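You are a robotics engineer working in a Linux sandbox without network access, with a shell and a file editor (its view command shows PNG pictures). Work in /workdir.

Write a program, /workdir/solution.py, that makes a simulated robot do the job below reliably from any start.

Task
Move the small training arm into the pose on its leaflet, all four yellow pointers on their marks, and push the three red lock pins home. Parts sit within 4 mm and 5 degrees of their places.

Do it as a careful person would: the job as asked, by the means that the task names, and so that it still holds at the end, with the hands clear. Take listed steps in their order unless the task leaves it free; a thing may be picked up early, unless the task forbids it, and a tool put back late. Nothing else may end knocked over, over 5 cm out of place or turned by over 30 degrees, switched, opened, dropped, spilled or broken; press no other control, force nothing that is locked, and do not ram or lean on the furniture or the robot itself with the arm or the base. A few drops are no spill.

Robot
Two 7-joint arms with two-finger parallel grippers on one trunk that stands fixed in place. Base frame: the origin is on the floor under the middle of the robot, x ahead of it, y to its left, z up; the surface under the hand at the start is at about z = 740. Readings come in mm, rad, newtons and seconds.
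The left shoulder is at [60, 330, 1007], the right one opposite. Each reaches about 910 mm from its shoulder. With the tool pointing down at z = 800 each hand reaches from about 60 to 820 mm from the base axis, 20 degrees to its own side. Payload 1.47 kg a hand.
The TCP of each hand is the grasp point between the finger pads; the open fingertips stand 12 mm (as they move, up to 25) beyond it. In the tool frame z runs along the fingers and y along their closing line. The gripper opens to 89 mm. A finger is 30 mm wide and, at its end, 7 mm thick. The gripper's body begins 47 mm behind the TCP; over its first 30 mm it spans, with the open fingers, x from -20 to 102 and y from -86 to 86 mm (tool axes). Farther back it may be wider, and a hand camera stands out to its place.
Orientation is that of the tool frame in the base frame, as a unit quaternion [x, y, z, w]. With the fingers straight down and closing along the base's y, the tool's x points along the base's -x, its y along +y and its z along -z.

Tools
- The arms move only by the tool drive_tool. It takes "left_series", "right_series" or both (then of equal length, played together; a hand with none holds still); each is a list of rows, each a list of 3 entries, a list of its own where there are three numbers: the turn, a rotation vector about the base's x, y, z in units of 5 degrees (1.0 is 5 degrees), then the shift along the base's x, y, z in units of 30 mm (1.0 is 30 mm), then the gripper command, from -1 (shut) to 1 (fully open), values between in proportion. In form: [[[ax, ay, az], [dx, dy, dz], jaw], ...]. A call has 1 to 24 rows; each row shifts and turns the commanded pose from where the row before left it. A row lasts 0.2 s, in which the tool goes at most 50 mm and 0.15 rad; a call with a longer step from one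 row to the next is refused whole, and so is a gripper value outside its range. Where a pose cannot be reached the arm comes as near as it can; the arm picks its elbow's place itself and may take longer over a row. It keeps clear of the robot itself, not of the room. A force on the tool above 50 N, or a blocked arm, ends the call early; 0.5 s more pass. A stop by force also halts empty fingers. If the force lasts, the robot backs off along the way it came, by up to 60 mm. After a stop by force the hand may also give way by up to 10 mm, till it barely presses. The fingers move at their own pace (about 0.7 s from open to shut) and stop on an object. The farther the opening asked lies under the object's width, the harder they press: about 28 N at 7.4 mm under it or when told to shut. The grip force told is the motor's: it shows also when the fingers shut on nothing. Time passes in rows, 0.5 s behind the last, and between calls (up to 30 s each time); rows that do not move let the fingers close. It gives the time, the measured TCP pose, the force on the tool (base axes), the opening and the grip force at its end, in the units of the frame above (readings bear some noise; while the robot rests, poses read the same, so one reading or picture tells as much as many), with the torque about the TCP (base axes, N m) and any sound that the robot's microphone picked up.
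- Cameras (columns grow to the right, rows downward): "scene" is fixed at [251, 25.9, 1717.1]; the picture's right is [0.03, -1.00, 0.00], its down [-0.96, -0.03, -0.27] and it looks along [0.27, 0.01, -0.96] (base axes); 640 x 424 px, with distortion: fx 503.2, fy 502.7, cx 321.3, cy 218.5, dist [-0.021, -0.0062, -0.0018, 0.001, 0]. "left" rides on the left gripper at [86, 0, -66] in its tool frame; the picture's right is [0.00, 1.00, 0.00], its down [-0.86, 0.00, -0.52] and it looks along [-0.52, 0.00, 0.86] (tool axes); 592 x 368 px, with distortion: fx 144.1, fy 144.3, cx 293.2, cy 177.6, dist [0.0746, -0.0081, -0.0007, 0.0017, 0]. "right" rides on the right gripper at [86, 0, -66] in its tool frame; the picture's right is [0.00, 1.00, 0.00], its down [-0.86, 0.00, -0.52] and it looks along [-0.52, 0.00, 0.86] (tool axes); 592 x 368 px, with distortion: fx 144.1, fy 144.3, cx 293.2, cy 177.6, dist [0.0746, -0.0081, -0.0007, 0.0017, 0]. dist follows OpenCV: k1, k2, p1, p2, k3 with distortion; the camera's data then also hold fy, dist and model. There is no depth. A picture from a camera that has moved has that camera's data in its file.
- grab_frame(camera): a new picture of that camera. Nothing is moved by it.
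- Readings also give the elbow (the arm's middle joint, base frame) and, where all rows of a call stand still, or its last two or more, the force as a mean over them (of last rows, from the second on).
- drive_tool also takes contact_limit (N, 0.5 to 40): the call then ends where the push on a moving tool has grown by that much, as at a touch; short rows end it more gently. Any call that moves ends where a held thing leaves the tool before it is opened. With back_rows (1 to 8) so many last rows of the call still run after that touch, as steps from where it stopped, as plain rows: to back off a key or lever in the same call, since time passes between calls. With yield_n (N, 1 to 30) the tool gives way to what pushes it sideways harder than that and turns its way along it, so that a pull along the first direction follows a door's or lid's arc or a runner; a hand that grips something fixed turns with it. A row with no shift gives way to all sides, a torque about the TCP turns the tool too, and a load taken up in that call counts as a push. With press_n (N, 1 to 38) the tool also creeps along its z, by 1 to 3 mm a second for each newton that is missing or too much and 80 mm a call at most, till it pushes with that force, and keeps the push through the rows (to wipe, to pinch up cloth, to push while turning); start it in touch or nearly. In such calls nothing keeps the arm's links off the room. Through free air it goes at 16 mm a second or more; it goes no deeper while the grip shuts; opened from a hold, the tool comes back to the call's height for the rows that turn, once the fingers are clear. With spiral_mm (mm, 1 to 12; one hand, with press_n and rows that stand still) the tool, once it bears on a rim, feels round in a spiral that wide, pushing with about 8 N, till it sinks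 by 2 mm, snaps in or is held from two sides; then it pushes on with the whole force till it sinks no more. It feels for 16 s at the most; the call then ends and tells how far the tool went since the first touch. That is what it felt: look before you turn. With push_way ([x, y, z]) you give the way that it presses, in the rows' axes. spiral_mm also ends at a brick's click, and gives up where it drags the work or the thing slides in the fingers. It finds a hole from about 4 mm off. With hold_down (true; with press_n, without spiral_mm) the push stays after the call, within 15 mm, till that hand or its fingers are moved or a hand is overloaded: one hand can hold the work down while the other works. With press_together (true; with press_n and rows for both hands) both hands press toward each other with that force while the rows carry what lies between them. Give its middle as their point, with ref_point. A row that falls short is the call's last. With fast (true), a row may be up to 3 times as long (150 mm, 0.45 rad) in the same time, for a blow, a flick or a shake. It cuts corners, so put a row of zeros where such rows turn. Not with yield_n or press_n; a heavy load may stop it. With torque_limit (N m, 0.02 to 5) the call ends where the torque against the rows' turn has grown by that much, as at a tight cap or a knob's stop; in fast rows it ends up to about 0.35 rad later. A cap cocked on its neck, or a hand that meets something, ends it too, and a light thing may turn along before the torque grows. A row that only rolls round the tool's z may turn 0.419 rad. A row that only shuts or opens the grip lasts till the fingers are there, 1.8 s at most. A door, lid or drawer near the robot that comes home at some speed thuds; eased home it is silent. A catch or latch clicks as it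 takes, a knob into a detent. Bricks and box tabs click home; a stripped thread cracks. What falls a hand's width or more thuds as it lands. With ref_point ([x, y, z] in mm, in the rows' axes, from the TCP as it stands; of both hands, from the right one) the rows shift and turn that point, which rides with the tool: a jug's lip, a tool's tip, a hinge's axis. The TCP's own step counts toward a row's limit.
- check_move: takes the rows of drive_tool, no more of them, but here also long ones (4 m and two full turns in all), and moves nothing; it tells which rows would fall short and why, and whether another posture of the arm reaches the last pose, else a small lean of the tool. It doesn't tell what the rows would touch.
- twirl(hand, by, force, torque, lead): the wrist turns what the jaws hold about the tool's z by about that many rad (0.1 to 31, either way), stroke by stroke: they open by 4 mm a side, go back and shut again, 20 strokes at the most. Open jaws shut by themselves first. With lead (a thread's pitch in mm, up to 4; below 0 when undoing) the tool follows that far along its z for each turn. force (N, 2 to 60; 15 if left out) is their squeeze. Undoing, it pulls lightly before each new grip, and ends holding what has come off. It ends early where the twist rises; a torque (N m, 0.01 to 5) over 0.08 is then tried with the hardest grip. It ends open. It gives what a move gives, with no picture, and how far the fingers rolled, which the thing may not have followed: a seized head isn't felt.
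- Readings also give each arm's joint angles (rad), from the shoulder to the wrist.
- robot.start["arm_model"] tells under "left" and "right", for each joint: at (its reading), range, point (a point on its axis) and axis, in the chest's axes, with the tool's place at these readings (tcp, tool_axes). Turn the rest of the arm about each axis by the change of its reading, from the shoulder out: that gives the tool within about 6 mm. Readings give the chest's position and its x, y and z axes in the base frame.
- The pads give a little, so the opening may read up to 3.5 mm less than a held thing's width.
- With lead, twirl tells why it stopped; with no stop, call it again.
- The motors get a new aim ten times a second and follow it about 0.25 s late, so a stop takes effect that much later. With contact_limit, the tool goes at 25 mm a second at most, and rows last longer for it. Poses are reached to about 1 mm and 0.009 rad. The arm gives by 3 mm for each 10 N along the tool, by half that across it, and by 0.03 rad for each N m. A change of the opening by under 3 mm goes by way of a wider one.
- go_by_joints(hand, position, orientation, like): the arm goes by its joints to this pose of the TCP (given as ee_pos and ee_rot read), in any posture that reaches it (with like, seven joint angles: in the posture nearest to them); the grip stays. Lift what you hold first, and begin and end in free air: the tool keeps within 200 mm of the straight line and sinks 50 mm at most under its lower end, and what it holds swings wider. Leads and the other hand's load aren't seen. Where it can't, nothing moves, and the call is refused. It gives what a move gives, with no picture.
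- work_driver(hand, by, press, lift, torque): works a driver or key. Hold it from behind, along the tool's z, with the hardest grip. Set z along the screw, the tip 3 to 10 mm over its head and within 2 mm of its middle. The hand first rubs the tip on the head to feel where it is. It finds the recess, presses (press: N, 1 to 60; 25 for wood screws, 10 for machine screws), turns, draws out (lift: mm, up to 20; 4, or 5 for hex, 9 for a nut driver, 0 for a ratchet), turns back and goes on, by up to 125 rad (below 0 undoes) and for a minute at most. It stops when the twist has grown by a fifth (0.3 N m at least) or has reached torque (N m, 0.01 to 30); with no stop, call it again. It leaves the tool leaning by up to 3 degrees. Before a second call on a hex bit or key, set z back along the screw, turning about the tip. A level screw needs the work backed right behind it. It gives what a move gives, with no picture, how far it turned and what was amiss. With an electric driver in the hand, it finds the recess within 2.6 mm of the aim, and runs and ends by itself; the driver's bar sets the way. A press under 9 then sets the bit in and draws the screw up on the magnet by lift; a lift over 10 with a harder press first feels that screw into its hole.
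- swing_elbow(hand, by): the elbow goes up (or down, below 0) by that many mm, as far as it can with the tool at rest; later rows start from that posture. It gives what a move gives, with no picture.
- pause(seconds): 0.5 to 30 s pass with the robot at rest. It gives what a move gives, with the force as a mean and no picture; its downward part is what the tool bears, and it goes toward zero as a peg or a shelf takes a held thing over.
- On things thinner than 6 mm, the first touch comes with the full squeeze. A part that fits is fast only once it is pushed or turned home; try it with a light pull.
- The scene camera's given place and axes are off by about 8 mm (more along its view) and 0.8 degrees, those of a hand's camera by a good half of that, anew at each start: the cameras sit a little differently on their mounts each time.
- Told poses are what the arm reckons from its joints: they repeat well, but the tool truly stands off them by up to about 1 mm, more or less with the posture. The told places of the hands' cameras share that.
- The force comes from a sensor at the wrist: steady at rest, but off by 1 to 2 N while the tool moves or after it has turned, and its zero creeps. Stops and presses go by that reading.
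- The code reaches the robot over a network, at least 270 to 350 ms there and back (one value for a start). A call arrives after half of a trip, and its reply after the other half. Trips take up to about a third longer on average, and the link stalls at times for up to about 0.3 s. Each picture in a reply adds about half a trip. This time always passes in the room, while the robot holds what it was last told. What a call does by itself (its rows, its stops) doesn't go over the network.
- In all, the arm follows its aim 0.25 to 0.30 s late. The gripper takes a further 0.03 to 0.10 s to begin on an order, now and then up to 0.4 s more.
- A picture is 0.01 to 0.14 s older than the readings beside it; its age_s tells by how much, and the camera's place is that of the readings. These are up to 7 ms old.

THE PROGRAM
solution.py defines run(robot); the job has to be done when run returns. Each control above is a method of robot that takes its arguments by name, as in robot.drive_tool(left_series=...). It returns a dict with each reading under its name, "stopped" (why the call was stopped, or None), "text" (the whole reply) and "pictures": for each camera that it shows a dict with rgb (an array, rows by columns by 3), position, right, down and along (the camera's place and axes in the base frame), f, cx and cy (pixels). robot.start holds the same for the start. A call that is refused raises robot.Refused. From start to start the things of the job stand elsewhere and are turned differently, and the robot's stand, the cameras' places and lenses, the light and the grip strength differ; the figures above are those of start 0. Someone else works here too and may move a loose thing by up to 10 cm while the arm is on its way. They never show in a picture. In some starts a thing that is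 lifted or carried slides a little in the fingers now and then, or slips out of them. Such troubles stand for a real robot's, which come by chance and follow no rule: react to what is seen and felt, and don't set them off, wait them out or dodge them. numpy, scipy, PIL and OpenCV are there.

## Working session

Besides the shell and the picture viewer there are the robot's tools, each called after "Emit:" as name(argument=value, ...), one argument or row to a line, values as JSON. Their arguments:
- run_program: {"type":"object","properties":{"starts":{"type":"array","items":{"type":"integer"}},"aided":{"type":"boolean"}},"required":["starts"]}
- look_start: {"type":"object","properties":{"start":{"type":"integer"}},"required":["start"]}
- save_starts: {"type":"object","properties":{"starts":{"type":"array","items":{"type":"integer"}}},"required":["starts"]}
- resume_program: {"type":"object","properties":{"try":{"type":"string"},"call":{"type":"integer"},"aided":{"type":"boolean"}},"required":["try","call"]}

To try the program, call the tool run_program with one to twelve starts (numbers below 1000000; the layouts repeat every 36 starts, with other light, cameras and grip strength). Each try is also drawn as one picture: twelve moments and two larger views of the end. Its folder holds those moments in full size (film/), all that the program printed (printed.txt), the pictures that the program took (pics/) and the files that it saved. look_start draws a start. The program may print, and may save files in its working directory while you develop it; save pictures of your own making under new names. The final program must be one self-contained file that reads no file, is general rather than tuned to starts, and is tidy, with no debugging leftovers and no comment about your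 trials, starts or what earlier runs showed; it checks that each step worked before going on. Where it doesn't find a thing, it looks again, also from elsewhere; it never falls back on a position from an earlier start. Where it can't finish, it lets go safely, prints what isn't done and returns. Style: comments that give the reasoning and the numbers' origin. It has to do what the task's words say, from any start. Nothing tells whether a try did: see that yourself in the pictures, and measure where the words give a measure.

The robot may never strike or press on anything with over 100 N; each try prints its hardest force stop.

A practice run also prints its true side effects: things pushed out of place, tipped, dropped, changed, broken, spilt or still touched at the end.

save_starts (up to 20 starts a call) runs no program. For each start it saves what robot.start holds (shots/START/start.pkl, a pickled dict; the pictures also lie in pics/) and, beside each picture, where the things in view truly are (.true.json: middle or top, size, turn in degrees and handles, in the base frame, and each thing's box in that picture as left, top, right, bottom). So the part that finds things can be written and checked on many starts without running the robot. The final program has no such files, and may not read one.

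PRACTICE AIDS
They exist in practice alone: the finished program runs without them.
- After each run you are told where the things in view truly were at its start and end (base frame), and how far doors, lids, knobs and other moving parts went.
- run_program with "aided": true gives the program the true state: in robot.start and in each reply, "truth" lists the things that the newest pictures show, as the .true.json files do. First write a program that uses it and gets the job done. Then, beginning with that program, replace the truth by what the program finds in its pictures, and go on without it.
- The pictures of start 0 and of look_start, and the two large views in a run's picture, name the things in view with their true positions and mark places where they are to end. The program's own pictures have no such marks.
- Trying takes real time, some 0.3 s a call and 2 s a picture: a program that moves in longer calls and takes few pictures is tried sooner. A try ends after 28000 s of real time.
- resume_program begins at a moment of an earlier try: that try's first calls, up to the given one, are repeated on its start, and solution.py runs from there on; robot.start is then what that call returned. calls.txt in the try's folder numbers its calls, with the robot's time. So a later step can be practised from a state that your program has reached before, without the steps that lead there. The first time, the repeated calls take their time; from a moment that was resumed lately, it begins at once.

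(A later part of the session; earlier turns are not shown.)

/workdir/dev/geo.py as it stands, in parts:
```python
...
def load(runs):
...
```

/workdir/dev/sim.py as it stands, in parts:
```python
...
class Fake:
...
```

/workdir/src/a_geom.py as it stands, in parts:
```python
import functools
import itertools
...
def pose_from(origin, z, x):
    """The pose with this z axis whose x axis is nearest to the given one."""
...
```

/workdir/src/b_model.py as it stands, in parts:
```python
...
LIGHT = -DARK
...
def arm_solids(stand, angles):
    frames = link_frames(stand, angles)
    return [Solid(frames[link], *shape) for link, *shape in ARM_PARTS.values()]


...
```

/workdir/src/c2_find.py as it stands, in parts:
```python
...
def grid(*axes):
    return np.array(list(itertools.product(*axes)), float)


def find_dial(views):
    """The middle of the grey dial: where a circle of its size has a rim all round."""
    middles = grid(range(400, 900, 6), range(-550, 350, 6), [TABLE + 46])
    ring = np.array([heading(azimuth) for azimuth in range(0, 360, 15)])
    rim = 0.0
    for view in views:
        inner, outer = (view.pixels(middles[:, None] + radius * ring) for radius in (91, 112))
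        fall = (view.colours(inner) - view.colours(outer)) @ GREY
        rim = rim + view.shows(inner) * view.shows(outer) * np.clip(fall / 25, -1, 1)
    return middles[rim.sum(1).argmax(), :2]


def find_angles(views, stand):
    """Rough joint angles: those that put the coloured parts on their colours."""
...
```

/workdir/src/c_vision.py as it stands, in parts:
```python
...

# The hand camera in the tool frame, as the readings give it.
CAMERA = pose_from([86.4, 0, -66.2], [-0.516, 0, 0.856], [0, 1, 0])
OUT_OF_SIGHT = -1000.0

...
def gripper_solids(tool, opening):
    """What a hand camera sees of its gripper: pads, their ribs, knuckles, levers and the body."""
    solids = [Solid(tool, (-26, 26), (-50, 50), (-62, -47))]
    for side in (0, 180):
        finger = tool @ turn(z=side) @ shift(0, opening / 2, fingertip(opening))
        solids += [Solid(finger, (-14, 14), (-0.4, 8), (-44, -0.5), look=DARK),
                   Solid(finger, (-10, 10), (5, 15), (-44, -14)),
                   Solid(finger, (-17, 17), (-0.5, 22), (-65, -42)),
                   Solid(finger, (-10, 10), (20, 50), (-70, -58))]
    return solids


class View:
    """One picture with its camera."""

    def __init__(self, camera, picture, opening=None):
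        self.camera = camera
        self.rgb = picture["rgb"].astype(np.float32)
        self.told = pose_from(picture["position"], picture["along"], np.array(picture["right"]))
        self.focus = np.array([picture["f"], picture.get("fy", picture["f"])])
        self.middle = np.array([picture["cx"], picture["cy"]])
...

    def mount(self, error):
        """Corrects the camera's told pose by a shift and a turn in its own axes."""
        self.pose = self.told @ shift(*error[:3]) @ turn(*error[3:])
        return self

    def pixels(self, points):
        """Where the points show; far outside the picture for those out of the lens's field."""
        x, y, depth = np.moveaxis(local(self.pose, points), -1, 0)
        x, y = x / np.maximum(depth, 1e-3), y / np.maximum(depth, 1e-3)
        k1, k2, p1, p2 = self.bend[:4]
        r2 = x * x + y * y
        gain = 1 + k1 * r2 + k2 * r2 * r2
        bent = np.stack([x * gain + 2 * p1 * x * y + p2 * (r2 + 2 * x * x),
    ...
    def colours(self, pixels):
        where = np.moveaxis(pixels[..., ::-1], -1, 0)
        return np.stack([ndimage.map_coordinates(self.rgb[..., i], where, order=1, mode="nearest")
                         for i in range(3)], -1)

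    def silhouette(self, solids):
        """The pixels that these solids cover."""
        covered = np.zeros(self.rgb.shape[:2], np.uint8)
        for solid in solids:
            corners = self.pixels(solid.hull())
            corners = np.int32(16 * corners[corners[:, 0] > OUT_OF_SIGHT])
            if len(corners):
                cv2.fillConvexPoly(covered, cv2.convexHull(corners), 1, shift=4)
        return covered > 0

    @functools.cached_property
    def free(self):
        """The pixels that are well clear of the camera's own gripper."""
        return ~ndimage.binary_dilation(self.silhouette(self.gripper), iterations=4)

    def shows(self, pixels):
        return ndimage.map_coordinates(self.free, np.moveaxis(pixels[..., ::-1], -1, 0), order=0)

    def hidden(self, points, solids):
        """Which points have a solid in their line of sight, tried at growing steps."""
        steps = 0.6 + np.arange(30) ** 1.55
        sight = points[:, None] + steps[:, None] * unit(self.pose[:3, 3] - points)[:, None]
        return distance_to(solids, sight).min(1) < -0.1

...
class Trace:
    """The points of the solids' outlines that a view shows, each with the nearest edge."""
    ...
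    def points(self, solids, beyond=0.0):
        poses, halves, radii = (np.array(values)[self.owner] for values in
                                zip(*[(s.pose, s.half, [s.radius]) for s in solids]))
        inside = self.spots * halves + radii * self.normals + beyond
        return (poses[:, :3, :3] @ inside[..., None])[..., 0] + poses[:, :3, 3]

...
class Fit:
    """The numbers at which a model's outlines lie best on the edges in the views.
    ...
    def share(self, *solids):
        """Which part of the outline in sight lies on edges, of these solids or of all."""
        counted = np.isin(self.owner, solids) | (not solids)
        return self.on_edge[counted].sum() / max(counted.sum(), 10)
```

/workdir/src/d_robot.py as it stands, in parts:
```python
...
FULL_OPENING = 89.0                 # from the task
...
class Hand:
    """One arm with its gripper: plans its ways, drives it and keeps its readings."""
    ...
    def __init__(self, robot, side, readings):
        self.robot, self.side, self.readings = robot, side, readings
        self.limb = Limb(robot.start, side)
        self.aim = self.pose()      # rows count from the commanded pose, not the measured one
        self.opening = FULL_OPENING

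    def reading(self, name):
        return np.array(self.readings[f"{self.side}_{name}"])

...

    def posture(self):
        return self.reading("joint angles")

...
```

View /tmp/a.png

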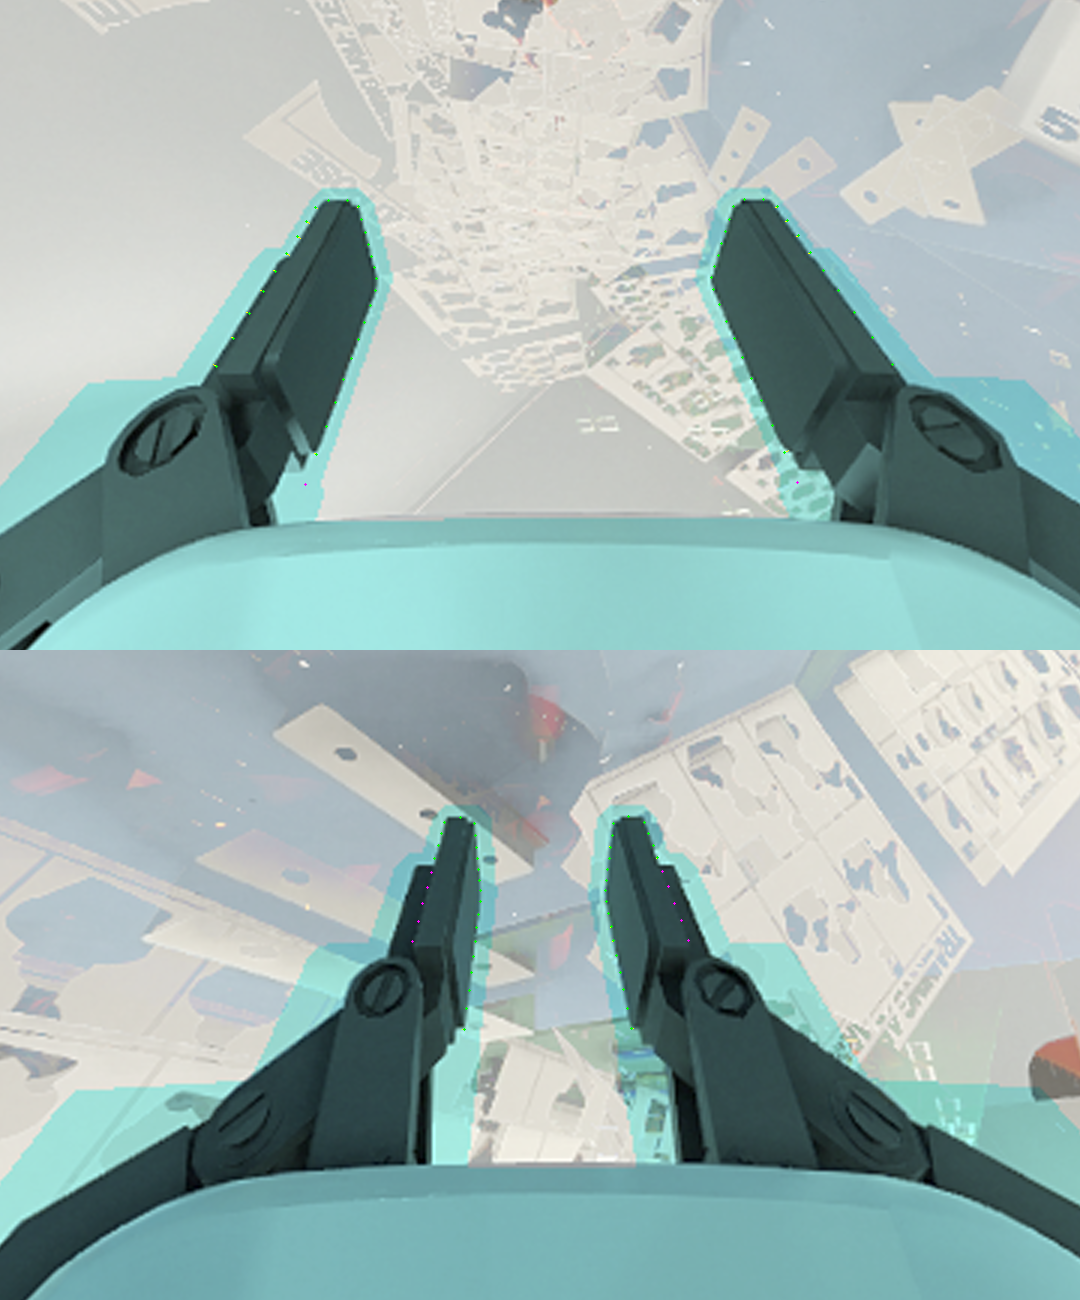

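```bash
cd /workdir; export OMP_NUM_THREADS=1; python - <<'E'
s=open('src/c_vision.py').read()
s=s.replace('''# The hand camera in the tool frame, as the readings give it.
CAMERA = pose_from([86.4, 0, -66.2], [-0.516, 0, 0.856], [0, 1, 0])
''','').replace("(-14, 14), (-0.4, 8), (-44, -0.5)","(-14.7, 14.7), (0, 8), (-44, -1)").replace("(-26, 26), (-50, 50), (-62, -47)","(-28, 28), (-50, 50), (-62, -46)")
s=s.replace("(-17, 17), (-0.5, 22), (-65, -42)","(-15, 15), (-0.5, 20), (-65, -42)")
a=s.index('class View');b=s.index('    def mount')
s=s[:a]+'''def camera_pose(picture):
    return pose_from(picture["position"], picture["along"], np.array(picture["right"]))


class View:
    """One picture with its camera, which may ride on a hand."""

    def __init__(self, picture, hand=None):
        self.rgb = picture["rgb"].astype(np.float32)
        self.told = self.pose = camera_pose(picture)
        self.focus = np.array([picture["f"], picture.get("fy", picture["f"])])
        self.middle = np.array([picture["cx"], picture["cy"]])
        self.bend = np.array(picture.get("dist", np.zeros(5)), float)
        self.gripper = []
        if hand:
            self.side, self.tool = hand.side, self.told @ np.linalg.inv(hand.camera)
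            self.gripper = gripper_solids(self.tool, hand.width())

'''+s[b:]
s=s.replace('''        return self

    def pixels''','''        return self

    def with_fingers(self):
        """The same view, in which what lies at the fingers counts too."""
        view = copy.copy(self)
        view.gripper = []
        return view

    def pixels''')
a=s.index('    @functools.cached');b=s.index('    def hidden')
s=s[:a]+'''    def shows(self, pixels):
        """Which pixels lie in the picture and well clear of the camera's own gripper."""
        free = cv2.erode(np.uint8(~self.silhouette(self.gripper)), np.ones((7, 7))) > 0
        return ndimage.map_coordinates(free, np.moveaxis(pixels[..., ::-1], -1, 0), order=0)

'''+s[b:]
open('src/c_vision.py','w').write(s)
s=open('src/a_geom.py').read().replace("import functools","import copy");open('src/a_geom.py','w').write(s)
s=open('src/d_robot.py').read()
s=s.replace('''        self.opening = FULL_OPENING
''','''        self.opening = FULL_OPENING
        self.camera = np.linalg.inv(self.aim) @ camera_pose(robot.start["pictures"][side])
''').replace('''    def posture(self):''','''    def width(self):
        return float(self.reading("gripper_width"))

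    def posture(self):''')
open('src/d_robot.py','w').write(s)
s=open('src/c2_find.py').read()
s=s.replace('''def find_dial''','''def find_mount(views):
    """How a hand camera truly sits, from where it sees its own black fingers. Gives a Fit."""
    fingers, view = views[0].gripper, views[0].with_fingers()
    # What stays dark while the hand moves is the gripper.
    view.rgb = np.max([each.rgb for each in views], axis=0)

    def model(error):
        view.mount(error)
        return fingers

    trace = Trace(view, model(np.zeros(6)), [], 1)

    def contrast(error):
        pixels = view.pixels(trace.points(model(error)))
        inner, outer = (view.colours(pixels + aside * trace.across) @ LIGHT for aside in (-2.5, 2.5))
        return np.sum(np.minimum(outer, 100) - np.minimum(inner, 100))

    shifts = range(-12, 13, 2)
    guess = max(grid(shifts, shifts, range(-12, 13, 4), [0], [0], [0]), key=contrast)
    # The task gives half a degree for the mount's turn; its shift is left to the picture.
    return Fit([view], model, guess, np.diag([5, 5, 5, 0.5, 0.5, 0.5]) ** 2, 3)


def find_dial''')
open('src/c2_find.py','w').write(s)
E
cd dev; cat > t2.py <<'E'
from sim import *
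import json
from scipy.linalg import block_diag
for s in range(24):
    r=Fake(s);d=r.start;n={}
    for c in('scene','left','right'):
        n.update({x['name']:x for x in json.load(open(f'../shots/{s}/pics/000_{c}.true.json'))['things']})
    b=np.array(n['training arm turntable']['pivot'][:2]);t=time.time()
    V=[View(d['pictures'][c],Hand(r,c,d)) for c in('right','left')]
    M=[find_mount([v]) for v in V]
    for v,m in zip(V,M): v.mount(m.numbers)
    st=np.r_[find_dial(V),0,0];a=find_angles(V,st)
    def model(x):
        V[0].mount(x[8:14]);V[1].mount(x[14:]);return arm_solids(x[:4],x[4:8])
    f=Fit(V,model,np.r_[st,a,M[0].numbers,M[1].numbers],block_diag(np.diag([8,8,1,5,6,8,10,15])**2,M[0].doubt,M[1].doubt),12)
    print(s,M[0].numbers.round(1),'%.2f %.2f'%(M[0].share(),M[1].share()),st[:2]-b,a,f.numbers[:2]-b,f.numbers[3:8].round(1),'%.2f'%f.share(),'%.1f'%(time.time()-t))
E
python t2.py
```

```text
0 [-2.8  1.   1.5  0.2  0.1  0.1] 0.78 0.93 [3. 5.] [  40.   46. -101.   44.] [ 1.63 -0.58] [  0.2  39.9  42.7 -95.8  46. ] 0.76 1.5
1 [ 2.4  1.5  3.6  0.2  0.1 -0.1] 0.91 0.93 [-11.  -3.] [ 44.  46. -93. -52.] [-5.72  0.28] [  1.6  43.3  45.7 -87.8 -66.1] 0.36 1.4
2 [ 3.1  2.5  0.6  0.1  0.1 -0.2] 0.84 0.88 [ 3. -5.] [ 36.  38. -89.  20.] [ 0.66 -1.09] [ -0.2  40.   42.8 -95.9  46.1] 0.71 1.4
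3 [-3.9  4.  -3.2  0.1 -0.1 -0.2] 0.93 0.93 [-9. -5.] [ 44.  46. -97.  48.] [ 0.24 -0.02] [  0.8  39.3  43.1 -96.   45.6] 0.77 1.4
4 [  0.   -2.  -12.8   0.1   0.1   0.1] 0.91 0.86 [-11.  -1.] [ 44.  46. -93.  56.] [-1.02 -3.44] [ -0.7  40.2  42.6 -96.9  47.5] 0.69 1.3
5 [ 1.1  3.7 -1.2  0.1  0.1  0.1] 0.86 0.84 [-9. -7.] [ 40.  46. -93.  40.] [-1.27 -3.71] [ -0.1  39.5  42.7 -96.6  46.6] 0.72 1.3
6 [ 4.3 -5.5 -1.5  0.1  0.2  0.3] 0.83 0.89 [-5. -5.] [ 44.  46. -89.  48.] [ 2.18 -4.95] [ -1.4  40.7  42.1 -96.5  46.6] 0.74 1.3
7 [ 3.9  5.6 -0.   0.1  0.1 -0.2] 0.91 0.91 [-11.   7.] [  40.   46. -105.   56.] [ 0.58 -0.66] [  0.   40.   42.8 -95.8  46.9] 0.71 1.8
8 [-1.5  1.6  0.7  0.2 -0.  -0.1] 0.90 0.86 [-37.  73.] [-60. 118.  15.  64.] [-39.48  67.38] [ -2.  -59.9 117.3  14.4  55.7] 0.18 1.3
9 [ 1.6 -2.6 -3.   0.2 -0.  -0.1] 0.91 0.90 [-9.  1.] [  40.   46. -105.   60.] [-1.06 -2.17] [ -0.3  39.9  42.9 -96.3  46.7] 0.73 1.3
10 [ 1.2 -1.2  0.4  0.1  0.1 -0.1] 0.86 0.86 [-17.  -3.] [ 48.  46. -85.  72.] [-9.58 -0.84] [  2.4  47.   44.8 -80.2  55.6] 0.26 1.3
11 [-0.9  1.7 -2.8  0.1  0.   0. ] 0.90 0.90 [-9. -5.] [ 44.  46. -93.  68.] [-0.92 -1.6 ] [ -0.5  40.4  42.4 -96.8  50. ] 0.64 1.3
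12 [1.6 3.9 2.9 0.1 0.1 0. ] 0.81 0.86 [ 1. -5.] [ 36.  34. -85.  36.] [ 1.17 -0.04] [  0.4  39.4  42.8 -95.8  45.3] 0.72 1.3
13 [0.8 1.8 2.1 0.1 0.1 0.1] 0.84 0.91 [-9. -5.] [ 40.  46. -97.  44.] [-1.89 -2.32] [  0.4  39.2  42.6 -96.3  46.8] 0.76 1.4
14 [ 3.1  4.9 -0.5  0.2  0.1  0. ] 0.86 0.95 [-11.  -7.] [ 48.  50. -89.  64.] [-10.33  -4.82] [ -1.   47.9  50.  -85.7  46.5] 0.24 1.5
15 [3.9 9.4 8.2 0.  0.3 0.2] 0.88 0.84 [-27.  75.] [-52. 118.  19.  -4.] [-21.84  71.89] [  0.3 -52.7 117.7  20.8  -6.8] 0.14 1.3
16 [-0.5  5.1  0.1  0.2  0.   0.1] 0.84 0.93 [-17.  -1.] [ 48.  46. -81.  60.] [-12.61   3.22] [  2.5  46.9  44.7 -77.   47.6] 0.30 1.4
17 [-0.1  1.9  1.   0.1 -0.  -0.2] 0.91 0.91 [-5. -9.] [ 40.  46. -89.  32.] [ 1.6  -2.98] [ -0.8  40.3  42.7 -95.9  45.7] 0.67 1.3
18 [ 6.2  1.7  1.4  0.2  0.1 -0.2] 0.90 0.93 [-9. -3.] [ 44.  42. -89.  76.] [-0.2  -1.49] [ -0.5  40.3  42.8 -96.1  47.7] 0.73 1.4
19 [ 2.2 -2.9 -1.   0.1  0.1 -0. ] 0.69 0.86 [-3. -5.] [ 40.  42. -97.  64.] [ 1.92 -1.17] [  0.2  39.7  42.8 -96.3  47.1] 0.69 1.3
20 [-2.4 -2.8  0.5  0.2 -0.   0.1] 0.91 0.90 [-11.  -5.] [ 40.  46. -97.  48.] [-2.08 -2.57] [ -0.   39.8  42.6 -96.6  46.7] 0.69 1.3
21 [ 3.3  0.8 -0.8  0.1  0.1  0.1] 0.78 0.93 [-9. -3.] [ 40.  46. -97.  48.] [-0.81 -0.63] [  0.4  39.5  42.8 -96.3  46.3] 0.76 1.3
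22 [ 2.6 -2.4 -4.   0.2  0.2  0.3] 0.90 0.86 [69. 57.] [  12.   54. -101.   28.] [65.75 60.03] [  2.3  12.6  53.6 -96.2  36.4] 0.16 1.3
23 [ 0.8 -2.1 10.7  0.2 -0.1 -0.3] 0.90 0.88 [-37.  13.] [ 60.  54. -81.  68.] [-32.83  15.9 ] [  0.6  59.3  53.2 -79.4  67.4] 0.16 1.3
```

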